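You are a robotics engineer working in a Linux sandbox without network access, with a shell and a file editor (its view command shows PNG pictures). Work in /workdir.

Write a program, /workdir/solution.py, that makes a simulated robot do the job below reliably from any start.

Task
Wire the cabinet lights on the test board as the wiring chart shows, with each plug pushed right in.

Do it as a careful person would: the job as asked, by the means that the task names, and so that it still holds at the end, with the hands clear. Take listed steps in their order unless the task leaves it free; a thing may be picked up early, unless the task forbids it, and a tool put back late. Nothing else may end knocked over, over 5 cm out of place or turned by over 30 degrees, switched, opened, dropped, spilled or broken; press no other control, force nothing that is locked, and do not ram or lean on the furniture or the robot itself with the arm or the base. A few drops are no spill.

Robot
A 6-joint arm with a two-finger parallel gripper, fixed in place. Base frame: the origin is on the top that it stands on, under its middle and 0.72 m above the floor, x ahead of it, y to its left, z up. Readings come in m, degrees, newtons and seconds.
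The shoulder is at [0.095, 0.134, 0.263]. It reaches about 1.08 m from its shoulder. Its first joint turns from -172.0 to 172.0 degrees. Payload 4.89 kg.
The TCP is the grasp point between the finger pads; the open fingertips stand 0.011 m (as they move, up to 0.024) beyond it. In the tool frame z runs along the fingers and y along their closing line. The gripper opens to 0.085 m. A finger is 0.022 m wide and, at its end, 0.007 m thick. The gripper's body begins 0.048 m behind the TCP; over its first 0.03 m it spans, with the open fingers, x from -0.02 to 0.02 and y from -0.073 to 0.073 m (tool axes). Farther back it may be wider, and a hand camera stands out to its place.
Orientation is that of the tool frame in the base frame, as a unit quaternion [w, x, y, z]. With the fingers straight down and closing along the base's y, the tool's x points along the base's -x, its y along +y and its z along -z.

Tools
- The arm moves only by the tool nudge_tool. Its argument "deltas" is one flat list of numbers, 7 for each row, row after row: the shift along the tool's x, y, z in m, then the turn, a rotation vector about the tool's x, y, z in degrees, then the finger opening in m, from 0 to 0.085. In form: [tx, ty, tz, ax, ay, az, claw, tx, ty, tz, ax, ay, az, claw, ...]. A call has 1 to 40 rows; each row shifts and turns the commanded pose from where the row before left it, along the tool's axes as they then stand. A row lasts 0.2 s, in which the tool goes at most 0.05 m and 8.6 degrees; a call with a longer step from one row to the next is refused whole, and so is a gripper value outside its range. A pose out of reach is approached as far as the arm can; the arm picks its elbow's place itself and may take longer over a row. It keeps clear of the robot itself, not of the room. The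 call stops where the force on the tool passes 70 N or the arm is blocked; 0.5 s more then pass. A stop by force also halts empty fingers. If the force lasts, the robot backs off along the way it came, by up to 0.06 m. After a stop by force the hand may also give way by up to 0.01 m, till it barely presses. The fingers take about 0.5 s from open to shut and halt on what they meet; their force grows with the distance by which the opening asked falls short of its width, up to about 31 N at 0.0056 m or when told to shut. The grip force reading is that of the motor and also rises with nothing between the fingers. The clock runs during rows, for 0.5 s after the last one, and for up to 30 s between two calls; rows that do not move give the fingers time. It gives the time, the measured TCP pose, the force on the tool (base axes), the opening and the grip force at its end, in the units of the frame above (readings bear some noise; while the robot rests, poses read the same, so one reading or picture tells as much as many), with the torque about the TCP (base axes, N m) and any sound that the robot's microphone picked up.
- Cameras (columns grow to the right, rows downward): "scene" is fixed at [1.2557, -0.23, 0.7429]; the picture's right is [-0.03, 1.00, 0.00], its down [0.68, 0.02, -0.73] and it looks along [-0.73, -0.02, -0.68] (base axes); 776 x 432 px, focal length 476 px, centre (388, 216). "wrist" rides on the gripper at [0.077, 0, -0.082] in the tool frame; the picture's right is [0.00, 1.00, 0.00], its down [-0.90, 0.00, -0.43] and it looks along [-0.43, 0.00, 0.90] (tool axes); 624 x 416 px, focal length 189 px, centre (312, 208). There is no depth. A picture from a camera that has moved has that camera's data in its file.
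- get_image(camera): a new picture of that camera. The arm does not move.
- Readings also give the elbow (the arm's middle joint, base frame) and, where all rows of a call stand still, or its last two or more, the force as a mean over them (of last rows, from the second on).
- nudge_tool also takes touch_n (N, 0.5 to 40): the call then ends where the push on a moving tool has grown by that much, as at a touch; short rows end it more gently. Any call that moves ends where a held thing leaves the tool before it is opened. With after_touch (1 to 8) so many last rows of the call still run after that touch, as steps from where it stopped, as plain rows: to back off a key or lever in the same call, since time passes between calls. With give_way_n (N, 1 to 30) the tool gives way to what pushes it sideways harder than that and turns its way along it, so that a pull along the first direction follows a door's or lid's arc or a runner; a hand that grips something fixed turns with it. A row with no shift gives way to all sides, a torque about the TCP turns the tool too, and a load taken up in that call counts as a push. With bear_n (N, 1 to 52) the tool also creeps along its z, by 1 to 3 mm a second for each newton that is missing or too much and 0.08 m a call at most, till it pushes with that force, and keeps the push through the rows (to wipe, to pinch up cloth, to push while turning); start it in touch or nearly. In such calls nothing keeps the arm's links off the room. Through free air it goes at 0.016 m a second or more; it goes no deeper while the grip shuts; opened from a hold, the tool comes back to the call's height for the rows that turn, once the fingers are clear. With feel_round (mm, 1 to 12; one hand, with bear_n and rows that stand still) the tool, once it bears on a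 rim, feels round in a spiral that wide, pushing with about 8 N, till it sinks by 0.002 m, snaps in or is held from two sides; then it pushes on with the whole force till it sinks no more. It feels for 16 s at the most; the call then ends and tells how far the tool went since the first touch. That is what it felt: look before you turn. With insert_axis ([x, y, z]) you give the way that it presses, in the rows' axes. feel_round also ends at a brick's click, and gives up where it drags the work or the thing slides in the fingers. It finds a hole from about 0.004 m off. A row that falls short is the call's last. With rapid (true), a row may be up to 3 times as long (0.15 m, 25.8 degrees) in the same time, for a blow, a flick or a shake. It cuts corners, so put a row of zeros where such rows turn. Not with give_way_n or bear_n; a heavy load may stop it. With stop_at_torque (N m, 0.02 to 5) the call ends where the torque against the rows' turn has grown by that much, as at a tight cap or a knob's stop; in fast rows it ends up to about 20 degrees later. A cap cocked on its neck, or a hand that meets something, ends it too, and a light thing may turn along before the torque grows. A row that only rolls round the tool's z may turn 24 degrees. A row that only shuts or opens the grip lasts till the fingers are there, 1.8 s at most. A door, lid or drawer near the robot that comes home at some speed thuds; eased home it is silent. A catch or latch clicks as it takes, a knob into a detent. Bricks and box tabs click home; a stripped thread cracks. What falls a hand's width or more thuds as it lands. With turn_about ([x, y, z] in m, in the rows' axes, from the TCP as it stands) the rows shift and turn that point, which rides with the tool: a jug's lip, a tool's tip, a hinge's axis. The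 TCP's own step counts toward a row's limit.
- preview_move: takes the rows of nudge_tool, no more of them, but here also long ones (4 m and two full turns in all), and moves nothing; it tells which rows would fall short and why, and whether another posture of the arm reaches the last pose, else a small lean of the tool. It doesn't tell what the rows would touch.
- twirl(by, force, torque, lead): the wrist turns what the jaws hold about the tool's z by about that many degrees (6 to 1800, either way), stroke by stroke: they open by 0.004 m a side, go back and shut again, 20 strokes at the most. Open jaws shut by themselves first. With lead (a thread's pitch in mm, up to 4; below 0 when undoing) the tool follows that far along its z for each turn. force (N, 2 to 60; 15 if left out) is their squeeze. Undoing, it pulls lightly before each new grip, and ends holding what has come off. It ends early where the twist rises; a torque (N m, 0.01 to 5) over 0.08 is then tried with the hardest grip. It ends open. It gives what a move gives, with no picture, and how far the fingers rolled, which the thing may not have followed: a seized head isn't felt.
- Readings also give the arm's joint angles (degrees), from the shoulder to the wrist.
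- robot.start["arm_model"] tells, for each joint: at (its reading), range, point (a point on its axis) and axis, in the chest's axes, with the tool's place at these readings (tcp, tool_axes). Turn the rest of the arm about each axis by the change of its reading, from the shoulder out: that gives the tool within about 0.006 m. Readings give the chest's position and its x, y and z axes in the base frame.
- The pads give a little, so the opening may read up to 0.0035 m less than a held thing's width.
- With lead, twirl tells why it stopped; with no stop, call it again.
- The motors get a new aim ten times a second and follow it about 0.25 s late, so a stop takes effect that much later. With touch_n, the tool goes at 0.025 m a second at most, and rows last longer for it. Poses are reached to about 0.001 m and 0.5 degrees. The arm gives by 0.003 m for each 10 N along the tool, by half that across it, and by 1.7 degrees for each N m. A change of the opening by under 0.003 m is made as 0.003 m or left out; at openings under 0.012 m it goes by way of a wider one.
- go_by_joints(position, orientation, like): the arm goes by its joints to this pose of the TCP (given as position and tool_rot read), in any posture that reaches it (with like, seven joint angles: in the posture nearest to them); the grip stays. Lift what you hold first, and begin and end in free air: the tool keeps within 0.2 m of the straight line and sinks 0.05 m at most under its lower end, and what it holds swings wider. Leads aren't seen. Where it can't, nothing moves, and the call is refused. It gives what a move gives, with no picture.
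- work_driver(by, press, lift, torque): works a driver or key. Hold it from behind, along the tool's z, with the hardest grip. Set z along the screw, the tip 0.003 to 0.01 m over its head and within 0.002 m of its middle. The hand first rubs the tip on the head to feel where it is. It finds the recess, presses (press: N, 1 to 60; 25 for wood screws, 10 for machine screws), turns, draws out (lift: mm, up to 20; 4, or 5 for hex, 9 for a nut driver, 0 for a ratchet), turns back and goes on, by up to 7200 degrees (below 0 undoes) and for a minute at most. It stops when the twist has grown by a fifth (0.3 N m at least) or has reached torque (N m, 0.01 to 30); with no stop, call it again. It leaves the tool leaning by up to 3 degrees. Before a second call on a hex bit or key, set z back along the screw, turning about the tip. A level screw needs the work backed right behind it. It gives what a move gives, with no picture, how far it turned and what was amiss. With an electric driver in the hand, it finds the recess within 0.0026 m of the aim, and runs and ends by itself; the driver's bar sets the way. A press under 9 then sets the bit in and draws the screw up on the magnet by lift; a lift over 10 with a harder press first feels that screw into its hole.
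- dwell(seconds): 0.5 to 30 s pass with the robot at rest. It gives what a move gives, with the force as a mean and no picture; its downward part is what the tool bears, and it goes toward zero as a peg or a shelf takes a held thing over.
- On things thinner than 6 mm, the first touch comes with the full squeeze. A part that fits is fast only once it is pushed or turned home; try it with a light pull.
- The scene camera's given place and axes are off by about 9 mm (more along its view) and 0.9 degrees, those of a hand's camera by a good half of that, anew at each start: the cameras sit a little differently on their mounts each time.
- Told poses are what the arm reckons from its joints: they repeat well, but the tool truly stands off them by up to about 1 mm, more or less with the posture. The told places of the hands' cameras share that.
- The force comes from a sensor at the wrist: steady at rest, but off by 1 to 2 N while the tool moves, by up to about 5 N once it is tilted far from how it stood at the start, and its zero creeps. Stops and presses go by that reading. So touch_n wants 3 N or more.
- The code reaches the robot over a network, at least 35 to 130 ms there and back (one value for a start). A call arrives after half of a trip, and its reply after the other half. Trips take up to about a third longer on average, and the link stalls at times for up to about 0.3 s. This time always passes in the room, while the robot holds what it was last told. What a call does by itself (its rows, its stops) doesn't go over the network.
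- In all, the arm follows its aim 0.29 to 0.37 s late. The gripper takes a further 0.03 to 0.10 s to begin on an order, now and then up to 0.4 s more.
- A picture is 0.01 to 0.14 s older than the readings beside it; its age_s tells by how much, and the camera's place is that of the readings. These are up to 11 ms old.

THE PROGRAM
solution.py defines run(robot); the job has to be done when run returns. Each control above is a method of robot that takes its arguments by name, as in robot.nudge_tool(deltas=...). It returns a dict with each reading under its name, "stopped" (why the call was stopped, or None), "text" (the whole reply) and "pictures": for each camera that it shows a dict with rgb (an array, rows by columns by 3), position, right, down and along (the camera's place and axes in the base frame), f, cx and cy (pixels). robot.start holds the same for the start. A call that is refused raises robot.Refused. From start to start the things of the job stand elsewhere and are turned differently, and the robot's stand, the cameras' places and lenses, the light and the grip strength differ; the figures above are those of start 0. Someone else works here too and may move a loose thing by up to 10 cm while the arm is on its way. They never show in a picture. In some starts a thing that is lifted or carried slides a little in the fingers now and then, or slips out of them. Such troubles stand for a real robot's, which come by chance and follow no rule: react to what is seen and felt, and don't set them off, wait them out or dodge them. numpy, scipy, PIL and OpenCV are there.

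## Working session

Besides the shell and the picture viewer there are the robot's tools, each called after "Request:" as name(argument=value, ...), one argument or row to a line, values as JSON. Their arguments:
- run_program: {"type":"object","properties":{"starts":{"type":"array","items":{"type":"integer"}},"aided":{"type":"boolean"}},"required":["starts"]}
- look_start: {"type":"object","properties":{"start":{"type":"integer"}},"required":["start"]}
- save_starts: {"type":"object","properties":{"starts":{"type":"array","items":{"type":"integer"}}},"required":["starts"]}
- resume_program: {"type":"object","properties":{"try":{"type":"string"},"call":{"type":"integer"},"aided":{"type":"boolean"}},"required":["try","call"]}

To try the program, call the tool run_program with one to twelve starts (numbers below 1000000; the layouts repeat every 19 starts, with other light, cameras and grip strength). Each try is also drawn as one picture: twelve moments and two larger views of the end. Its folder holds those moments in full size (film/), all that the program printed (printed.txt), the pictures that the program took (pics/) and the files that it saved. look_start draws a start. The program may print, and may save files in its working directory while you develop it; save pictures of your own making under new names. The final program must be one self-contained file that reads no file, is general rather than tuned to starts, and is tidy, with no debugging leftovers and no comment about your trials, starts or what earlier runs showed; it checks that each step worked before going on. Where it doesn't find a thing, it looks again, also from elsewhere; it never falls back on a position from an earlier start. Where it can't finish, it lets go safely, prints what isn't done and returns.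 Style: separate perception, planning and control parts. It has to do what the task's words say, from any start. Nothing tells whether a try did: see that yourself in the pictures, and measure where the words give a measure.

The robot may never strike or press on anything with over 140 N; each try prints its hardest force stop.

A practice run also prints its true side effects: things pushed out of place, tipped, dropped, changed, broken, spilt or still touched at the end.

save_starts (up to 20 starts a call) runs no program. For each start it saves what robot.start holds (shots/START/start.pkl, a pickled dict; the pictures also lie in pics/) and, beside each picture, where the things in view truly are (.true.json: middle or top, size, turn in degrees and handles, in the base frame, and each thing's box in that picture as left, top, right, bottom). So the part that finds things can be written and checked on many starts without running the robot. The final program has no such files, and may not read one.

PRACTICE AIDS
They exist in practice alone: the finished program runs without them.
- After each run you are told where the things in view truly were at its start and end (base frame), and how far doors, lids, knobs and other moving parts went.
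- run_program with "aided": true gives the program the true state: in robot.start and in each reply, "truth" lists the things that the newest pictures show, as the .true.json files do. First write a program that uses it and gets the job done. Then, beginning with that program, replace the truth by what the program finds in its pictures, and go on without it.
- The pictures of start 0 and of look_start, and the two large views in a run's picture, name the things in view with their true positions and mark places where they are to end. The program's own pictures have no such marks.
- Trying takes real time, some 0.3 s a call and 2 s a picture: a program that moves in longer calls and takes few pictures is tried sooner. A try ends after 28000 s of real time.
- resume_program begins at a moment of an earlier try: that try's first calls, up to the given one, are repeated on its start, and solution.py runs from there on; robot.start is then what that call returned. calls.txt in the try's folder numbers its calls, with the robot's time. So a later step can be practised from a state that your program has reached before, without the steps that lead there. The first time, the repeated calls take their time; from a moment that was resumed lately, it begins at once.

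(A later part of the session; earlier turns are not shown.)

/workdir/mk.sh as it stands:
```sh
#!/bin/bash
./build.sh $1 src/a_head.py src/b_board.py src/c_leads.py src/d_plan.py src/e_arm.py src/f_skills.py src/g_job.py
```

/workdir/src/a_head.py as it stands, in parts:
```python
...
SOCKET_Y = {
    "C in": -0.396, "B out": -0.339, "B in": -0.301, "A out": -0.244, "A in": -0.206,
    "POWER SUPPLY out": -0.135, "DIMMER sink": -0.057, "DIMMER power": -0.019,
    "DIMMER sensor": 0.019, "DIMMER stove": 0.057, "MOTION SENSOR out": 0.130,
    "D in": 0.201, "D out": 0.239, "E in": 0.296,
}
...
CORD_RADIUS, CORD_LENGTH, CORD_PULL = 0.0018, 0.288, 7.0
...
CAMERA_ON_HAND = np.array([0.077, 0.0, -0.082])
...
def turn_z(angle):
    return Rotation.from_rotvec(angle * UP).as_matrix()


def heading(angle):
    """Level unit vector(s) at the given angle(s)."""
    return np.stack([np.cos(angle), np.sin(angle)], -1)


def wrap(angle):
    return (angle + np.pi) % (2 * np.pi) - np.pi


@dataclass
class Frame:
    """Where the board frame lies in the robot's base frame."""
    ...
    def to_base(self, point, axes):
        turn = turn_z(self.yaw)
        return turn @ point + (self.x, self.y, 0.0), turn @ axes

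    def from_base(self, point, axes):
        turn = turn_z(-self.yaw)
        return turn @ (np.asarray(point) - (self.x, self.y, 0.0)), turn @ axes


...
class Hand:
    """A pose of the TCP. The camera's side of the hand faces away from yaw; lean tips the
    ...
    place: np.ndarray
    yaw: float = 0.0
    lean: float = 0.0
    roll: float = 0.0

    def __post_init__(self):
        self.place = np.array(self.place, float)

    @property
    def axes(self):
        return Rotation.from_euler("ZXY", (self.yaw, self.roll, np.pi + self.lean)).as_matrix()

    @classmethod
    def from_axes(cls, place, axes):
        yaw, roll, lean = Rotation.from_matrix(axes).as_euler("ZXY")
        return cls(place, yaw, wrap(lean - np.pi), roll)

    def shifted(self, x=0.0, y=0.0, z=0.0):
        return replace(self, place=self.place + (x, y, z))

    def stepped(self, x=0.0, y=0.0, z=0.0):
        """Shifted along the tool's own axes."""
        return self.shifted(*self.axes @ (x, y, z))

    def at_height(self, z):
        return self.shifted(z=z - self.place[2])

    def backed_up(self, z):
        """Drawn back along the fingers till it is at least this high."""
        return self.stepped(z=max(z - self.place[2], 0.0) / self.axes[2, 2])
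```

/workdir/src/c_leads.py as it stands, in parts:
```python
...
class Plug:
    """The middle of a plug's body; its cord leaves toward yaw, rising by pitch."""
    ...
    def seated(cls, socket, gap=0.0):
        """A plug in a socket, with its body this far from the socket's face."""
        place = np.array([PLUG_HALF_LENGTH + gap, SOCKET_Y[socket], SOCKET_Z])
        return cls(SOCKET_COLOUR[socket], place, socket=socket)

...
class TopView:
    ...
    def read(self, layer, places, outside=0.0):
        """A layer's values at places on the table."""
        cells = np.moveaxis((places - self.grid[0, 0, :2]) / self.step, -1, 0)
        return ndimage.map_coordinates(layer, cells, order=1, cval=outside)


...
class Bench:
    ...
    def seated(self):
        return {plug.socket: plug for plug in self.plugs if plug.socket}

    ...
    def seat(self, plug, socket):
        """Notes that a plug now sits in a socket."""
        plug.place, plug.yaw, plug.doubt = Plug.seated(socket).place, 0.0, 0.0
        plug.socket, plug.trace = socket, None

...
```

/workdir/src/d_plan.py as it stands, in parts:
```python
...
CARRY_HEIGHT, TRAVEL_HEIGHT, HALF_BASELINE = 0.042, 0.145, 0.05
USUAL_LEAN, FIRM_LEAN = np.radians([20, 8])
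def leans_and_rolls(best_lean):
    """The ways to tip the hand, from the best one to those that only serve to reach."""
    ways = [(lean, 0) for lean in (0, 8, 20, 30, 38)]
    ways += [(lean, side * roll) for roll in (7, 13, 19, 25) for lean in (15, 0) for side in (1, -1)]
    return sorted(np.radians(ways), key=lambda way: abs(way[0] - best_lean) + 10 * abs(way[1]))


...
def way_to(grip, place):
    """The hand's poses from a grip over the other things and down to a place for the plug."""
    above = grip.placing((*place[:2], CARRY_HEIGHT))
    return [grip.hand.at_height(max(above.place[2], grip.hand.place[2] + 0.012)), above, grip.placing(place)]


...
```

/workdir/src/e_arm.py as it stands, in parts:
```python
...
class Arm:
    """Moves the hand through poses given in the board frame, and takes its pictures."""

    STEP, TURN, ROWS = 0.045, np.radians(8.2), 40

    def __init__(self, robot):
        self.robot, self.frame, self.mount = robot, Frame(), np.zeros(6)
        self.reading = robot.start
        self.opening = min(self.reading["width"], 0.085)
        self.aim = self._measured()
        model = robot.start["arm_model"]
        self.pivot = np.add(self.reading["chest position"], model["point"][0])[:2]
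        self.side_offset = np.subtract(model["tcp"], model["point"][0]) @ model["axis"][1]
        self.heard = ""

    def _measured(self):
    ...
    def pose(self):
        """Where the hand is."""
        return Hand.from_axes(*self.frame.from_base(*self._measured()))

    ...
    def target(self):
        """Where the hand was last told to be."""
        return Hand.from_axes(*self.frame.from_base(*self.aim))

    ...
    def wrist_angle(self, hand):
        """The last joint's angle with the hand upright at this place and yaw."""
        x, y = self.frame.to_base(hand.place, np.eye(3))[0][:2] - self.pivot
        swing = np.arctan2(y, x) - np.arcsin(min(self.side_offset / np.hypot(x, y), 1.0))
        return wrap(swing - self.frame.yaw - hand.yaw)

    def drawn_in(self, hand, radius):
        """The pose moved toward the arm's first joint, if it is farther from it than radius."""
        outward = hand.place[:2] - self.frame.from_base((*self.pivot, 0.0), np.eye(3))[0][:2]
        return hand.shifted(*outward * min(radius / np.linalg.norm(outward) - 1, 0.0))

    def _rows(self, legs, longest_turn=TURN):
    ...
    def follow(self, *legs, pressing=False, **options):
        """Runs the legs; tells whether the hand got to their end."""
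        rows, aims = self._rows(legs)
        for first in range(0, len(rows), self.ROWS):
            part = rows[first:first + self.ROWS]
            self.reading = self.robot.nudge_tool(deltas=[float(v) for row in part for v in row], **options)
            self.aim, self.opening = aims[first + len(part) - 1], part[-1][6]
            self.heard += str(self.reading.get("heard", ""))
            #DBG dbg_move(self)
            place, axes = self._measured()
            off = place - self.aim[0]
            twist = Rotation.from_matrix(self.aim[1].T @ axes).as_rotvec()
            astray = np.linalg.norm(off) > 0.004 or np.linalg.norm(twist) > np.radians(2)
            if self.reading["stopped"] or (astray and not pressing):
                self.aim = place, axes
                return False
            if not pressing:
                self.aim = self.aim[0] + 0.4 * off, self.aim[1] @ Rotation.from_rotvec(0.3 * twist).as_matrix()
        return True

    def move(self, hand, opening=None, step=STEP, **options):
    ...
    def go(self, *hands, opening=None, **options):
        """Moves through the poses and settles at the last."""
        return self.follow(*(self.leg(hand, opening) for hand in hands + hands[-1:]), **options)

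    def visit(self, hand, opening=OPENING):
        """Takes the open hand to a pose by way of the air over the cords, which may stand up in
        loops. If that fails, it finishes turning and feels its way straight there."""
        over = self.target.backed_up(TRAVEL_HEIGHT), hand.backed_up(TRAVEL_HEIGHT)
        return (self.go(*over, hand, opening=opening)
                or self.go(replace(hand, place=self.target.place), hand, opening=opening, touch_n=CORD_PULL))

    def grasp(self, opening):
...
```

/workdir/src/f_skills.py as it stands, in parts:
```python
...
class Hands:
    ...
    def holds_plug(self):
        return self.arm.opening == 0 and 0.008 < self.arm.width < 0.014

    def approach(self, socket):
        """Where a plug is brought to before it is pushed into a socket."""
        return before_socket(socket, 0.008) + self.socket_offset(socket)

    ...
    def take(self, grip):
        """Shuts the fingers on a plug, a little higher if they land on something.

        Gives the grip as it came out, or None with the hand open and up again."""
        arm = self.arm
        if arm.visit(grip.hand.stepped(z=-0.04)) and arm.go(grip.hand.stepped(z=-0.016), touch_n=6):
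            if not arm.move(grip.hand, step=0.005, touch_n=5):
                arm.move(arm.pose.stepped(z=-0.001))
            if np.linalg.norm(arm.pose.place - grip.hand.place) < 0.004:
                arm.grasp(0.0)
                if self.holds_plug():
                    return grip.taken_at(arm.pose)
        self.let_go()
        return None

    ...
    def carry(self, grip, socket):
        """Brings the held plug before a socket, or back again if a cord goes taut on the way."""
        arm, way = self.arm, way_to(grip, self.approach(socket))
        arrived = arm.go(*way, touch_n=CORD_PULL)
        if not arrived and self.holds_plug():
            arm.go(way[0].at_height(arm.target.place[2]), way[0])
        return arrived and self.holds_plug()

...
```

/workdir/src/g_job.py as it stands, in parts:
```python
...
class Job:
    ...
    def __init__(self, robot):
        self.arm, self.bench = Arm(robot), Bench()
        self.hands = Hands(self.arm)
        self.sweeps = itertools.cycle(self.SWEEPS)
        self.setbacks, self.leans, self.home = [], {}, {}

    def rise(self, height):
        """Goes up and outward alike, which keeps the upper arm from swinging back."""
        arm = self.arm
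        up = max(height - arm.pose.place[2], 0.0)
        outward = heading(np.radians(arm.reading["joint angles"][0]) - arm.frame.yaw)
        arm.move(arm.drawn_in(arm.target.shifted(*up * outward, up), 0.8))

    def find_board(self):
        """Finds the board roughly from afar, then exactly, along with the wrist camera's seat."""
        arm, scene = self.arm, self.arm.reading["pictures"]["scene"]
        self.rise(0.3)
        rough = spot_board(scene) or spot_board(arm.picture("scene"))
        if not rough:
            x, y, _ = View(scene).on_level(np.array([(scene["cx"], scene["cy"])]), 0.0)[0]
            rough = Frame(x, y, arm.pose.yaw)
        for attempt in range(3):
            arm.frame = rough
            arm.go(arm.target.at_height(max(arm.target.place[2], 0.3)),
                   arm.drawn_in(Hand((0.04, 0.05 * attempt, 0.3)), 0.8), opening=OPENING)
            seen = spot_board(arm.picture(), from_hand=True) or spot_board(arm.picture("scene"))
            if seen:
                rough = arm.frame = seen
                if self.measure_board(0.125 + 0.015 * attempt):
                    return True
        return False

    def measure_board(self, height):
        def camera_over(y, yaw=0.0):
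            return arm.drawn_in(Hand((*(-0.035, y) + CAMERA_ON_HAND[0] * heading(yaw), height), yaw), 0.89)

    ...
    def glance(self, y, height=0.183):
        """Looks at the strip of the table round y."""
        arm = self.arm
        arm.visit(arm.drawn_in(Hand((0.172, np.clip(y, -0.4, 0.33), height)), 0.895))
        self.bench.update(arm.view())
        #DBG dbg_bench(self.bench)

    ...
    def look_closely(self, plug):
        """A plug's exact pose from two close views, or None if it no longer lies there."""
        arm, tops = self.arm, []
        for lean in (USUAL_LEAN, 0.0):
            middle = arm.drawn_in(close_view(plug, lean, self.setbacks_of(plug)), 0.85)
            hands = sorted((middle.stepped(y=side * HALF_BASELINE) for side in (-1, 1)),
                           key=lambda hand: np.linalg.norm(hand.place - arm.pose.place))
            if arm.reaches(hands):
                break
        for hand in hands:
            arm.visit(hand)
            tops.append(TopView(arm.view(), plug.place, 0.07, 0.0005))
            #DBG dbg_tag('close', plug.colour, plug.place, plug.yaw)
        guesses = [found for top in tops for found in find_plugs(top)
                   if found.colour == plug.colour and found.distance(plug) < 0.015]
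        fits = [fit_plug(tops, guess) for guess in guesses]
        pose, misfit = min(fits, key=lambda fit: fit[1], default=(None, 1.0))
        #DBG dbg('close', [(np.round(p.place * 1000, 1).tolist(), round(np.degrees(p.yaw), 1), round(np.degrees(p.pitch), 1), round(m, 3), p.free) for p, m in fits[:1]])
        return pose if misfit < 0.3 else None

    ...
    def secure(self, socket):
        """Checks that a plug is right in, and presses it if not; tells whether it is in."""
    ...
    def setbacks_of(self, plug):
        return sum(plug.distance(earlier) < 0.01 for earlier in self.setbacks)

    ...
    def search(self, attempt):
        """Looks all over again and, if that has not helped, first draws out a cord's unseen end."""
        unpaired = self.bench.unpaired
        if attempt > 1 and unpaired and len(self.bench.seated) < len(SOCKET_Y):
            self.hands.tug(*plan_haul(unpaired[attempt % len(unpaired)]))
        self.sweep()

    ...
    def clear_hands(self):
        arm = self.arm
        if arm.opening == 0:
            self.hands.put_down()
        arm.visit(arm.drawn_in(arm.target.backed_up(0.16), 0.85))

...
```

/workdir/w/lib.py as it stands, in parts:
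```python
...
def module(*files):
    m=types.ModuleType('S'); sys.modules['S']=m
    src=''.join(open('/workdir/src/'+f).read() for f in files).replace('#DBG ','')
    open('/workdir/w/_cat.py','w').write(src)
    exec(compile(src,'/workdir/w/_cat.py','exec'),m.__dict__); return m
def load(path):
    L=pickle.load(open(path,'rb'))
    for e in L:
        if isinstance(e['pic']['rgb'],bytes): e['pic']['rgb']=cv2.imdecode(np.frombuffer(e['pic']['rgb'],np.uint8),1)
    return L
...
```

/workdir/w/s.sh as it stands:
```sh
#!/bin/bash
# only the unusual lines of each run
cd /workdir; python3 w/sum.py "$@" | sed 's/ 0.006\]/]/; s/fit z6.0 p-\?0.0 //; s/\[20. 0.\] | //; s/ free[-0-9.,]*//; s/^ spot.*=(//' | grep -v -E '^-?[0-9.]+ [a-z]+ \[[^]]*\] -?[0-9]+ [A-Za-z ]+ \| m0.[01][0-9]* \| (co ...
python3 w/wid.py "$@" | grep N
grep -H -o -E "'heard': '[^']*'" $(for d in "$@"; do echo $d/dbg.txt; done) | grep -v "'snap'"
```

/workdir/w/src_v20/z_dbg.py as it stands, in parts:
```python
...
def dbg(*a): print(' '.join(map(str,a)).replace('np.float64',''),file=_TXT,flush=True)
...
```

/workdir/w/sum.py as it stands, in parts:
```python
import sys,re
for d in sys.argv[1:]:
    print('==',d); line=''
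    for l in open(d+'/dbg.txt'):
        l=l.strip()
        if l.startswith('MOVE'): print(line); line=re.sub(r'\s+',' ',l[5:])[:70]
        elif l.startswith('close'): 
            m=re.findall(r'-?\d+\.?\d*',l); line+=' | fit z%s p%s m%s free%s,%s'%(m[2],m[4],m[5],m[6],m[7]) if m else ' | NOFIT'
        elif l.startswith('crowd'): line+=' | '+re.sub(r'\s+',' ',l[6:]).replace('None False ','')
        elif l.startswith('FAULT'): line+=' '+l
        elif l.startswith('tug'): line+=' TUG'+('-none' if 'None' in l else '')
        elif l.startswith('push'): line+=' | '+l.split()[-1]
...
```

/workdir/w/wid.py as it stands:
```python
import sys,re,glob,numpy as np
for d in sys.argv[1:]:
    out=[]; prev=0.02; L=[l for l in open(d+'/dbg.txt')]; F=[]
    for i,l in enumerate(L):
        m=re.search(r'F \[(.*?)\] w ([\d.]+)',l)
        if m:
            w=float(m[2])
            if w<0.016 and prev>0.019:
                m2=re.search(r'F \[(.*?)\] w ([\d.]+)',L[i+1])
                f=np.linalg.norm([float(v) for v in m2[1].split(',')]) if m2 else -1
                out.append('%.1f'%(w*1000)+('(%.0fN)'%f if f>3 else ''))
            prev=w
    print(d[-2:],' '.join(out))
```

```bash
cd /workdir; python3 - <<'E'
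def sub(f,a,b):
    s=open('src/'+f).read(); assert s.count(a)==1,(f,a,s.count(a)); open('src/'+f,'w').write(s.replace(a,b))
sub('d_plan.py','''@dataclass
class Move:''','''class Linkage:
    """The arm's build, which tells what a pose in the base frame asks of it."""

    def __init__(self, start):
        model = start["arm_model"]
        points, axes = np.array(model["point"]), np.array(model["axis"])
        self.shoulder = points[0] + start["chest position"]
        self.side_offset = (points[5] - points[0]) @ axes[1]
        self.wrist_link = (points[5] - points[6]) @ axes[5]
        self.hand_length = (model["tcp"] - points[5]) @ axes[6]
        self.span = np.linalg.norm(np.cross(np.diff(points[2:5], axis=0), axes[1]), axis=1).sum()

    def swing(self, place):
        """The first joint's angle with the wrist at this place."""
        x, y, _ = place - self.shoulder
        return np.arctan2(y, x) - np.arcsin(min(self.side_offset / np.hypot(x, y), 1.0))

    def spare(self, place, axes):
        """How much farther the arm could stretch than it does at this pose."""
        wrist = place - self.hand_length * axes[:, 2]
        across = turn_z(self.swing(wrist))[:, 1]
        link = np.cross(axes[:, 2], across)
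        forearm_end = wrist - self.side_offset * across - self.wrist_link * link / np.linalg.norm(link)
        return self.span - np.linalg.norm(forearm_end - self.shoulder)


@dataclass
class Move:''')
sub('e_arm.py','''        model = robot.start["arm_model"]
        self.pivot = np.add(self.reading["chest position"], model["point"][0])[:2]
        self.side_offset = np.subtract(model["tcp"], model["point"][0]) @ model["axis"][1]
        self.heard = ""
''','''        self.linkage, self.heard = Linkage(robot.start), ""
''')
sub('e_arm.py','''        x, y = self.frame.to_base(hand.place, np.eye(3))[0][:2] - self.pivot
        swing = np.arctan2(y, x) - np.arcsin(min(self.side_offset / np.hypot(x, y), 1.0))
        return wrap(swing - self.frame.yaw - hand.yaw)

    def drawn_in(self, hand, radius):
        """The pose moved toward the arm's first joint, if it is farther from it than radius."""
        outward = hand.place[:2] - self.frame.from_base((*self.pivot, 0.0), np.eye(3))[0][:2]
        return hand.shifted(*outward * min(radius / np.linalg.norm(outward) - 1, 0.0))
''','''        place, _ = self.frame.to_base(hand.place, hand.axes)
        return wrap(self.linkage.swing(place) - self.frame.yaw - hand.yaw)

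    def too_far(self, hand, margin=0.0):
        return self.linkage.spare(*self.frame.to_base(hand.place, hand.axes)) < self.SPARE + margin

    def drawn_in(self, hand, margin=0.0):
        """The pose, moved toward the shoulder till it lies by a margin within easy reach."""
        shoulder, _ = self.frame.from_base(self.linkage.shoulder, np.eye(3))
        while self.too_far(hand, margin):
            hand = hand.shifted(*0.002 * (shoulder - hand.place)[:2])
        return hand
''')
sub('e_arm.py','STEP, TURN, ROWS = 0.045, np.radians(8.2), 40','STEP, TURN, ROWS, SPARE = 0.045, np.radians(8.2), 40, 0.008')
sub('e_arm.py','''        loops. If that fails, it finishes turning and feels its way straight there."""
        over = self.target.backed_up(TRAVEL_HEIGHT), hand.backed_up(TRAVEL_HEIGHT)
        return (self.go(*over, hand, opening=opening)
                or self.go(replace(hand, place=self.target.place), hand, opening=opening, touch_n=CORD_PULL))
''','''        loops. If that fails, it finishes turning well within reach and feels its way there."""
        over = [self.drawn_in(pose.backed_up(TRAVEL_HEIGHT)) for pose in (self.target, hand)]
        if self.go(*over, hand, opening=opening):
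            return True
        inner = self.drawn_in(self.target, 0.1)
        return self.go(inner, replace(hand, place=inner.place), hand, opening=opening, touch_n=CORD_PULL)
''')
sub('g_job.py','arm.target.shifted(*up * outward, up), 0.8))','arm.target.shifted(*up * outward, up), 0.06))')
sub('g_job.py','arm.drawn_in(Hand((0.04, 0.05 * attempt, 0.3)), 0.8)','arm.drawn_in(Hand((0.04, 0.05 * attempt, 0.3)), 0.06)')
sub('g_job.py','heading(yaw), height), yaw), 0.89)','heading(yaw), height), yaw), 0.015)')
sub('g_job.py','height)), 0.895))','height))))')
sub('g_job.py','self.setbacks_of(plug)), 0.85)','self.setbacks_of(plug)), HALF_BASELINE)')
sub('g_job.py','arm.drawn_in(arm.target.backed_up(0.16), 0.85)','arm.drawn_in(arm.target.backed_up(0.16), 0.03)')
sub('g_job.py','''        arm = self.arm
        hand = Hand((0.0, SOCKET_Y[socket], 0.18), lean=self.leans[socket]).stepped(*-CAMERA_ON_HAND)
        arm.visit(hand)
''','''        arm = self.arm
        hands = [Hand((0.0, SOCKET_Y[socket], 0.18), 0.0, *tilt).stepped(*-CAMERA_ON_HAND)
                 for tilt in leans_and_rolls(self.leans[socket])]
        hand = min(hands, key=lambda hand: arm.too_far(hand.backed_up(TRAVEL_HEIGHT)))
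        arm.visit(hand)
''')
sub('g_job.py','''        self.setbacks, self.leans, self.home = [], {}, {}''','''        self.setbacks, self.leans, self.home = [], dict.fromkeys(SOCKET_Y, USUAL_LEAN), {}''')
sub('g_job.py','''            return False
        crowd = pose and''','''            return False
        if pose and pose.stuck_in:
            bench.seat(plug, pose.stuck_in)
            return self.secure(plug.socket)
        crowd = pose and''')
sub('c_leads.py','''    @property
    def tail(self):''','''    @property
    def stuck_in(self):
        """The socket that holds the plug's pin, going by the plug's place, or None."""
        return next((socket for socket in SOCKET_Y
                     if np.linalg.norm(self.place - Plug.seated(socket, 0.004).place) < 0.009), None)

    @property
    def tail(self):''')
sub('f_skills.py','''        arm, way = self.arm, way_to(grip, self.approach(socket))
        arrived = arm.go(*way, touch_n=CORD_PULL)
        if not arrived and self.holds_plug():
            arm.go(way[0].at_height(arm.target.place[2]), way[0])
''','''        arm = self.arm
        arrived = arm.go(*way_to(grip, self.approach(socket)), touch_n=CORD_PULL)
        if not arrived and self.holds_plug():
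            arm.go(grip.hand.at_height(arm.target.place[2]))
''')
E
./mk.sh dbg; cat > w/spare.py <<'E'
from lib import *
import re
S=module('a_head.py','b_board.py','c_leads.py','d_plan.py','e_arm.py')
st=pickle.load(open('shots/0/start.pkl','rb'))
class R: start=st
a=S.Arm(R); print(vars(a.linkage))
for d in glob.glob('runs/021*'):
    a.frame=S.Frame(*load(d+'/log.pkl')[-1]['frame']); v=[]
    for l in open(d+'/dbg.txt'):
        m=re.match(r'  mv t\S+ \[(.*?)\] ylr (\S+) (\S+) (\S+) off \[(.*?)\]',l)
        if m and float(l.split()[1][1:])>30:
            h=S.Hand(np.array(eval(m[1]))/1000,*np.radians([float(m[k]) for k in (2,3,4)]))
            if max(map(abs,eval(m[5])))>15 and 'stopped' not in l: v.append(a.linkage.spare(*a.frame.to_base(h.place,h.axes))*1000)
    print(d,np.round(v,1))
    for s in ('C in','D out','E in'):
        for lean in (8,15,20):
            hands=[S.Hand((0.0,S.SOCKET_Y[s],0.18),0.0,*t).stepped(*-S.CAMERA_ON_HAND) for t in S.leans_and_rolls(np.radians(lean))]
            h=min(hands,key=lambda h:a.too_far(h.backed_up(S.TRAVEL_HEIGHT))); print('  ',s,lean,np.degrees([h.lean,h.roll]).round(),end='')
        print()
E
python3 w/spare.py
```

```text
{'shoulder': array([0.06 , 0.   , 0.263]), 'side_offset': np.float64(0.13398919), 'wrist_link': np.float64(0.09998925999999993), 'hand_length': np.float64(0.24198314999999998), 'span': np.float64(0.816955646966681)}
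runs/021_start78 [ 0.2  0.1  0.1 -0.3 22.6 -0.5 -0.4  0.5 -0.   0.  11.9 -0.2 -0.2 26.8]
   C in 8 [8. 0.]   C in 15 [20.  0.]   C in 20 [20.  0.]
   D out 8 [8. 0.]   D out 15 [20.  0.]   D out 20 [20.  0.]
   E in 8 [0. 7.]   E in 15 [0. 7.]   E in 20 [0. 7.]
runs/021_start85 [-0.   0.3  0.3  0.5  0.5  0.7]
   C in 8 [8. 0.]   C in 15 [20.  0.]   C in 20 [20.  0.]
   D out 8 [8. 0.]   D out 15 [20.  0.]   D out 20 [20.  0.]
   E in 8 [0. 0.]   E in 15 [0. 0.]   E in 20 [0. 0.]
runs/021_start94 [0.6 0.4]
   C in 8 [8. 0.]   C in 15 [20.  0.]   C in 20 [20.  0.]
   D out 8 [8. 0.]   D out 15 [20.  0.]   D out 20 [20.  0.]
   E in 8 [8. 0.]   E in 15 [8. 0.]   E in 20 [8. 0.]
runs/021_start91 [ 0.2 -0.1 -0.1 -0.1  0.6 -0.3 -0.4 -0.   0.4 -0.2 -0.1  0.2  0.4 -0.   0.5  0.2  0.2 -0.1  0.1  0.2 27.4 -0.2 -0.   0.7  8.2  0.1  0.6  1.   0.2  0.1  0.3  0.1 -0.5]
   C in 8 [8. 0.]   C in 15 [20.  0.]   C in 20 [20.  0.]
   D out 8 [8. 0.]   D out 15 [20.  0.]   D out 20 [20.  0.]
   E in 8 [0. 7.]   E in 15 [0. 7.]   E in 20 [0. 7.]
runs/021_start76 [ 0.3  1.1  0.1  0.3  2.2 -0.  -0.4]
   C in 8 [8. 0.]   C in 15 [20.  0.]   C in 20 [20.  0.]
   D out 8 [8. 0.]   D out 15 [20.  0.]   D out 20 [20.  0.]
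   E in 8 [8. 0.]   E in 15 [20.  0.]   E in 20 [20.  0.]
```

```bash
cd /workdir; sed -i 's/hand = hand.shifted(\*0.002 \* (shoulder - hand.place)\[:2\])/hand = hand.shifted(*0.002 * (shoulder - hand.place))/' src/e_arm.py; grep -n "0.002 \* (sh" src/e_arm.py; ./mk.sh dbg; cat src/x_fault.py w/fault.sh
```

```text
52:            hand = hand.shifted(*0.002 * (shoulder - hand.place))

_run=run; _n=Counter(); _carry=Hands.carry; _advance=Hands.advance; _make=Job.make
FAULTS=__FAULTS__
def carry(self,grip,socket):
    _n['carry']+=1; arm=self.arm; f=FAULTS.get(_n['carry']); _n['adv']=0
    way=way_to(grip,self.approach(socket))
    if f: dbg('FAULT',f)
    if f=='drop':
        arm.go(way[0],replace(way[1],place=(way[0].place+way[1].place)/2)); arm.grasp(OPENING); arm.grasp(0.0); return False
    if f=='mouth':
        _carry(self,grip,socket); arm.grasp(OPENING); arm.grasp(0.0); return False
    if f=='flip':
        p=grip.plug_place(arm.pose); arm.go(way[0],grip.placing((p[0],p[1],0.04),1.5),grip.placing((p[0]+0.02,p[1],0.02),2.9)); self.put_down(); return False
    if f=='edge':
        p=grip.plug_place(arm.pose); arm.go(way[0],grip.placing((0.2,p[1],0.03),1.5),grip.placing((0.30,SOCKET_Y[PARTNER[socket]],0.02),2.9),touch_n=6); self.let_go(); return False
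    if f=='slide': grip.hold=grip.hold+(0.003,0,0.0035)
    return _carry(self,grip,socket)
def advance(self,step):
    _n['adv']+=1; r=_advance(self,step); arm=self.arm
    if FAULTS.get(_n['carry'])=='push' and _n['adv']==2:
        self.relax(); self.let_go(); arm.grasp(0.0); return False
    return r
def make(self,move):
    b=self.bench
    if 'wrong' in FAULTS.values() and not _n['wrong'] and move.socket and move.cost<-3 and move.plug.colour=='white':
        free=[s for s in SOCKET_Y if SOCKET_COLOUR[s]=='white' and s not in b.seated and s!=move.socket]
        move.socket=min(free,key=lambda s:abs(SOCKET_Y[s]-SOCKET_Y[PARTNER[move.socket]])); _n['wrong']=1; dbg('FAULT wrong')
    _make(self,move)
Hands.carry=carry; Hands.advance=advance; Job.make=make
def run(robot):
    robot.start.setdefault("arm_model", {"point":[[0.06,0,0]],"tcp":[0.5,0.134,0],"axis":[[0,0,1],[0,1,0]]})
    robot.start["pictures"]=robot.get_image(camera="scene")["pictures"]
    _run(robot)
#!/bin/bash
cd /workdir; ./mk.sh dbg; sed "s/__FAULTS__/$1/" src/x_fault.py >> solution.py; python3 -m py_compile solution.py
```

Request:
run_program(
  starts=[110,97,95,83,84],
)

```text
start 110: the program ran to its end; ended at 620 s after 430 calls; force stops 0; side effects: none; picture: runs/022_start110/film.png
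truly, at the start (base frame, m): white lead middle [0.39, 0.206, 0.002]; white plug middle [0.32, 0.143, 0.006], turned 113.0 degrees; white plug middle [0.296, 0.198, 0.006], turned 113.0 degrees; white lead middle [0.434, 0.327, 0.002]; white plug middle [0.349, 0.284, 0.006], turned 98.0 degrees; white plug middle [0.341, 0.344, 0.006], turned 98.0 degrees; white lead middle [0.438, 0.503, 0.003]; white plug middle [0.383, 0.423, 0.006], turned 126.0 degrees; white plug middle [0.35, 0.474, 0.007], turned 129.0 degrees; black lead middle [0.414, 0.553, 0.003]; black plug middle [0.325, 0.516, 0.006], turned 95.0 degrees; black plug middle [0.322, 0.576, 0.006], turned 93.0 degrees; blue lead middle [0.429, 0.736, 0.002]; blue plug middle [0.359, 0.668, 0.006], turned 116.0 degrees; blue plug middle [0.333, 0.722, 0.006], turned 116.0 degrees; white lead middle [0.452, 0.812, 0.004]
truly, at the end (base frame, m): white lead middle [0.342, 0.218, 0.014]; white plug middle [0.253, 0.189, 0.027], turned 90.0 degrees; white plug middle [0.253, 0.246, 0.026], turned 90.0 degrees; white lead middle [0.342, 0.312, 0.014]; white plug middle [0.253, 0.284, 0.026], turned 90.0 degrees; white plug middle [0.253, 0.341, 0.027], turned 90.0 degrees; white lead middle [0.337, 0.454, 0.015]; white plug middle [0.253, 0.379, 0.026], turned 90.0 degrees; black lead middle [0.34, 0.507, 0.013]; black plug middle [0.253, 0.45, 0.026], turned 90.0 degrees; black plug middle [0.253, 0.566, 0.026], turned 90.0 degrees; blue lead middle [0.341, 0.659, 0.013]; blue plug middle [0.251, 0.604, 0.026], turned 90.0 degrees; blue plug middle [0.251, 0.715, 0.026], turned 90.0 degrees; white lead middle [0.338, 0.713, 0.016]; white plug middle [0.253, 0.642, 0.026], turned 90.0 degrees
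All leads are plugged in as the chart shows.

start 97: the program ran to its end; ended at 581 s after 392 calls; force stops 0; side effects: none; picture: runs/022_start97/film.png
truly, at the start (base frame, m): white lead middle [0.464, 0.125, 0.002]; white plug middle [0.375, 0.152, 0.006], turned 55.0 degrees; white plug middle [0.408, 0.202, 0.006], turned 51.0 degrees; white lead middle [0.47, 0.341, 0.002]; white plug middle [0.405, 0.272, 0.006], turned 118.0 degrees; white plug middle [0.377, 0.325, 0.006], turned 118.0 degrees; white lead middle [0.435, 0.446, 0.003]; white plug middle [0.355, 0.395, 0.006], turned 104.0 degrees; white plug middle [0.34, 0.453, 0.007], turned 104.0 degrees; black lead middle [0.417, 0.481, 0.003]; black plug middle [0.321, 0.499, 0.006], turned 61.0 degrees; black plug middle [0.354, 0.548, 0.006], turned 65.0 degrees; blue lead middle [0.456, 0.658, 0.002]; blue plug middle [0.361, 0.639, 0.006], turned 84.0 degrees; blue plug middle [0.368, 0.698, 0.006], turned 84.0 degrees; white lead middle [0.453, 0.773, 0.002]
truly, at the end (base frame, m): white lead middle [0.338, 0.453, 0.013]; white plug middle [0.253, 0.528, 0.026], turned 89.0 degrees; black lead middle [0.34, 0.507, 0.014]; blue lead middle [0.341, 0.659, 0.013]; blue plug middle [0.251, 0.604, 0.026], turned 90.0 degrees; blue plug middle [0.251, 0.715, 0.026], turned 90.0 degrees; white lead middle [0.338, 0.713, 0.015]; white plug middle [0.253, 0.642, 0.026], turned 90.0 degrees; white plug middle [0.253, 0.786, 0.026], turned 90.0 degrees; white lead middle [0.342, 0.852, 0.014]; white plug middle [0.253, 0.824, 0.026], turned 90.0 degrees; white plug middle [0.253, 0.881, 0.027], turned 90.0 degrees
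All leads are plugged in as the chart shows.

start 95: the program ran to its end; ended at 670 s after 439 calls; force stops 0; side effects: none; picture: runs/022_start95/film.png
truly, at the start (base frame, m): white lead middle [0.883, -0.418, 0.002]; white plug middle [0.812, -0.481, 0.006], turned 114.0 degrees; white plug middle [0.788, -0.426, 0.006], turned 114.0 degrees; white lead middle [0.784, -0.46, 0.008]; white plug middle [0.703, -0.507, 0.006], turned 100.0 degrees; white plug middle [0.693, -0.448, 0.006], turned 100.0 degrees; white lead middle [0.671, -0.339, 0.002]; white plug middle [0.599, -0.401, 0.006], turned 112.0 degrees; white plug middle [0.577, -0.345, 0.006], turned 112.0 degrees; black lead middle [0.548, -0.163, 0.002]; black plug middle [0.558, -0.257, 0.006], turned 168.0 degrees; black plug middle [0.499, -0.245, 0.006], turned 168.0 degrees; blue lead middle [0.461, -0.136, 0.002]; blue plug middle [0.4, -0.212, 0.006], turned 123.0 degrees; blue plug middle [0.368, -0.162, 0.006], turned 123.0 degrees; white lead middle [0.507, -0.04, 0.003]
truly, at the end (base frame, m): white lead middle [0.758, -0.487, 0.012]; white plug middle [0.717, -0.571, 0.027], turned 135.0 degrees; white plug middle [0.677, -0.531, 0.025], turned 135.0 degrees; white lead middle [0.691, -0.42, 0.014]; white plug middle [0.65, -0.504, 0.026], turned 135.0 degrees; white plug middle [0.609, -0.464, 0.026], turned 135.0 degrees; white lead middle [0.59, -0.325, 0.013]; white plug middle [0.583, -0.437, 0.026], turned 135.0 degrees; white plug middle [0.477, -0.332, 0.026], turned 135.0 degrees; black lead middle [0.521, -0.288, 0.058]; black plug middle [0.532, -0.387, 0.026], turned 136.0 degrees; black plug middle [0.45, -0.305, 0.026], turned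 135.0 degrees; blue lead middle [0.433, -0.167, 0.014]; blue plug middle [0.422, -0.28, 0.026], turned 135.0 degrees; blue plug middle [0.343, -0.201, 0.026], turned 135.0 degrees; white lead middle [0.414, -0.151, 0.014]
All leads are plugged in as the chart shows.

start 83: the program ran to its end; ended at 657 s after 445 calls; force stops 0; side effects: none; picture: runs/022_start83/film.png
truly, at the start (base frame, m): white lead middle [0.462, 0.179, 0.002]; white plug middle [0.367, 0.173, 0.006], turned 75.0 degrees; white plug middle [0.383, 0.231, 0.006], turned 75.0 degrees; white lead middle [0.485, 0.433, 0.003]; white plug middle [0.414, 0.369, 0.007], turned 117.0 degrees; white plug middle [0.391, 0.424, 0.006], turned 111.0 degrees; white lead middle [0.393, 0.37, 0.002]; white plug middle [0.301, 0.349, 0.006], turned 84.0 degrees; white plug middle [0.307, 0.409, 0.006], turned 84.0 degrees; black lead middle [0.426, 0.495, 0.002]; black plug middle [0.331, 0.493, 0.006], turned 72.0 degrees; black plug middle [0.349, 0.55, 0.006], turned 72.0 degrees; blue lead middle [0.399, 0.732, 0.002]; blue plug middle [0.341, 0.657, 0.006], turned 119.0 degrees; blue plug middle [0.303, 0.705, 0.006], turned 125.0 degrees; white lead middle [0.424, 0.752, 0.004]
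truly, at the end (base frame, m): white lead middle [0.342, 0.218, 0.014]; white plug middle [0.253, 0.189, 0.027], turned 90.0 degrees; white plug middle [0.253, 0.246, 0.026], turned 90.0 degrees; white lead middle [0.338, 0.454, 0.016]; white plug middle [0.253, 0.379, 0.027], turned 90.0 degrees; white plug middle [0.253, 0.528, 0.026], turned 90.0 degrees; white lead middle [0.342, 0.314, 0.014]; white plug middle [0.253, 0.284, 0.026], turned 90.0 degrees; white plug middle [0.253, 0.341, 0.026], turned 90.0 degrees; black lead middle [0.34, 0.508, 0.013]; black plug middle [0.253, 0.45, 0.026], turned 90.0 degrees; black plug middle [0.253, 0.566, 0.026], turned 90.0 degrees; blue lead middle [0.341, 0.659, 0.013]; blue plug middle [0.251, 0.604, 0.026], turned 90.0 degrees; blue plug middle [0.251, 0.715, 0.026], turned 90.0 degrees; white lead middle [0.338, 0.713, 0.015]
All leads are plugged in as the chart shows.

start 84: the program ran to its end; ended at 690 s after 453 calls; force stops 0; side effects: none; picture: runs/022_start84/film.png
truly, at the start (base frame, m): white lead middle [0.459, 0.245, 0.002]; white plug middle [0.392, 0.177, 0.006], turned 117.0 degrees; white plug middle [0.365, 0.23, 0.006], turned 117.0 degrees; white lead middle [0.415, 0.35, 0.002]; white plug middle [0.349, 0.282, 0.006], turned 118.0 degrees; white plug middle [0.321, 0.335, 0.006], turned 118.0 degrees; white lead middle [0.445, 0.415, 0.004]; white plug middle [0.352, 0.432, 0.006], turned 59.0 degrees; white plug middle [0.38, 0.486, 0.006], turned 61.0 degrees; black lead middle [0.421, 0.559, 0.002]; black plug middle [0.327, 0.542, 0.006], turned 82.0 degrees; black plug middle [0.336, 0.602, 0.006], turned 82.0 degrees; blue lead middle [0.424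, 0.655, 0.002]; blue plug middle [0.327, 0.656, 0.006], turned 72.0 degrees; blue plug middle [0.346, 0.713, 0.006], turned 72.0 degrees; white lead middle [0.498, 0.694, 0.003]
truly, at the end (base frame, m): white lead middle [0.342, 0.218, 0.014]; white plug middle [0.253, 0.189, 0.026], turned 90.0 degrees; white plug middle [0.253, 0.246, 0.027], turned 90.0 degrees; white lead middle [0.342, 0.313, 0.014]; white plug middle [0.253, 0.284, 0.027], turned 90.0 degrees; white plug middle [0.253, 0.341, 0.026], turned 90.0 degrees; white lead middle [0.337, 0.453, 0.013]; white plug middle [0.253, 0.379, 0.026], turned 90.0 degrees; white plug middle [0.253, 0.528, 0.026], turned 90.0 degrees; black lead middle [0.34, 0.507, 0.014]; black plug middle [0.253, 0.45, 0.026], turned 90.0 degrees; black plug middle [0.253, 0.566, 0.027], turned 90.0 degrees; blue lead middle [0.341, 0.659, 0.013]; blue plug middle [0.251, 0.604, 0.026], turned 90.0 degrees; blue plug middle [0.251, 0.715, 0.026], turned 90.0 degrees; white lead middle [0.325, 0.698, 0.016]
All leads are plugged in as the chart shows.
```

```bash
cd /workdir; cat > w/fb.py <<'E'
import glob,re,sys
for d in sys.argv[1:]:
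    L=open(d+'/dbg.txt').read().split('\n'); print(d)
    for i,l in enumerate(L):
        o=re.search(r'off \[(.*?)\]',l)
        if o and max(abs(float(v)) for v in o.group(1).split(','))>15 and 'stopped' not in l or 'passed its limit' in l or 'blocked' in l or 'pop' in l or 'thud' in l:
            print(i,l[:170]); print('     ',L[i+1][:230])
    print('  E in gaps',[l.split()[-1] for l in L if l.startswith('gap E in')],'C in',[l.split()[-1] for l in L if l.startswith('gap C in')])
E
python3 w/fb.py runs/022*; w/s.sh runs/022*
```

```text
runs/022_start110
  E in gaps ['-0.25', '-0.49'] C in ['-0.05', '0.25']
runs/022_start83
348   mv t423.5 [155.8, 257.4, 176.9] ylr -9.2 5.0 0.2 off [2.9, -33.0, 92.0] F [-0.4, 1.1, -0.1] w 0.0209  
        mv t436.8 [153.9, 289.9, 85.0] ylr -37.6 20.2 -0.0 off [1.0, -0.5, 0.1] F [0.1, 1.0, -1.3] w 0.0209  
  E in gaps ['-0.71', '-0.51'] C in ['-0.36', '-0.4']
runs/022_start84
455   mv t588.4 [28.0, 57.0, 49.6] ylr -0.2 17.4 0.1 off [16.0, 0.1, 1.0] F [42.3, -1.4, -3.8] w 0.0121  
        mv t589.5 [21.2, 56.8, 50.2] ylr -0.2 17.8 0.2 off [12.7, -0.1, 1.6] F [35.7, -0.7, -2.2] w 0.0121  
457   mv t590.6 [21.0, 56.8, 50.3] ylr -0.2 17.5 0.2 off [16.0, -0.1, 1.7] F [44.5, -1.4, -3.2] w 0.0121  
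        mv t591.8 [20.4, 57.1, 50.5] ylr -0.3 17.1 0.2 off [18.9, 0.2, 1.9] F [49.7, -1.4, -4.1] w 0.0121  
458   mv t591.8 [20.4, 57.1, 50.5] ylr -0.3 17.1 0.2 off [18.9, 0.2, 1.9] F [49.7, -1.4, -4.1] w 0.0121  
        mv t592.9 [19.5, 57.1, 50.9] ylr -0.4 16.7 0.1 off [21.1, 0.2, 2.3] F [56.8, -3.5, -5.4] w 0.0121  
459   mv t592.9 [19.5, 57.1, 50.9] ylr -0.4 16.7 0.1 off [21.1, 0.2, 2.3] F [56.8, -3.5, -5.4] w 0.0121  
      push DIMMER stove [0. 0.] jammed
  E in gaps ['-0.33', '-0.16'] C in ['-0.25', '-0.45']
runs/022_start95
  E in gaps ['0.48', '0.48'] C in ['-0.11', '-0.16']
runs/022_start97
  E in gaps ['-0.34', '-0.46'] C in ['-0.31', '-0.3']
== runs/022_start110
0 B6 B11
3.0 white [ 0.094 -0.145] 45 DIMMER sink | m0.037 | cord across False [8. 0.] TUG STOP
3.0 white [ 0.112 -0.113] -15 DIMMER sink | m0.057 | cord across False [8. 0.] TUG STOP
-6.0 white [ 0.151 -0.122] -22 DIMMER sink | m0.05 | in [-1.5 -1.4 0.3] g-0.21 g0.25 g-0.1 g-0.06 g-0.15 g-0.11 g0.28 g-0.04 g0.0 g-0.14 g-0.2 g-0.04 g-0.29 g-0.25 g-0.49
== runs/022_start83
0 B6 B12
12.6 white [ 0.137 -0.107] -30 DIMMER sink | m0.057 | cord across False [8. 0.] TUG STOP
3.0 white [ 0.127 -0.245] 67 A in | m0.051 | cord across False [8. 0.] TUG STOP
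3.0 white [ 0.143 -0.21] 75 A in | m0.04 | cord across False [8. 0.] TUG STOP
-6.0 white [ 0.153 -0.172] 67 A in | m0.06 | in [ 0.7 -0.1 0.6] g-0.15 g-0.4 g-0.36 g-0.4 g-0.14 g-0.09 g-0.29 g-0.34 g-0.14 g-0.18 g-0.25 g0.09 g-0.38 g-0.6 g-0.51
== runs/022_start84
 B6 B10
-6.0 white [ 0.143 -0.42] 67 C in | m0.059 | in [0.4 0.1 0.3] g-0.25 B13 B13
3.0 white [0.135 0.087] 0 DIMMER stove | m0.057 | cord across False [8. 0.] TUG STOP
-6.0 white [0.187 0.086] 60 DIMMER stove | m0.125 | jammed STOP
-6.0 white [0.2 0.088] -172 DIMMER stove | m0.046 | [8. 0.] | in [1.6 0.2 0.2] g-0.39 g-0.16 g-0.29 g-0.33 g-0.26 g-0.24 g-0.11 g0.05 g-0.06 g0.1 g0.04 g-0.18 g-0.0 g-0.19 g-0.45
== runs/022_start95
 B6 B10
3.0 white [ 0.072 -0.137] -22 DIMMER sink | m0.041 | cord across False [8. 0.] TUG STOP
16.9 white [ 0.147 -0.343] -45 C in | fit z8.7 p13.5 m0.01 | plug True [8. 0.] STOP
19.8 white [ 0.169 -0.34] -30 B out | m0.032 | plug False [8. 0.] TUG STOP
7.9 white [ 0.19 -0.37] -30 B out | fit z7.9 p7.0 m0.039 | cord beside True [8. 0.] | in [-0.2 -0. 0.9] g-0.3
-5.0 white [ 0.041 -0.361] -15 C in | m0.037 | cord beside False [8. 0.] | in [ 4.2 -0.3 0.7] g-0.11 g-0.16 g-0.45 g-0.06 g-0.01 g0.16 g-0.0 g-0.39 g0.14 g0.34 g0.14 g0.55 g-0.16 g0.41 g0.48
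== runs/022_start97
0 B6 B10
-6.0 black [ 0.11 -0.037] -52 DIMMER power | m0.093 | in [-0.7 -0.9 0.6] g0.04 g-0.3 g-0.31 g-0.06 g-0.31 g-0.3 g-0.06 g0.04 g0.06 g-0.09 g-0.16 g-0.18 g-0.2 g-0.18 g-0.46
```

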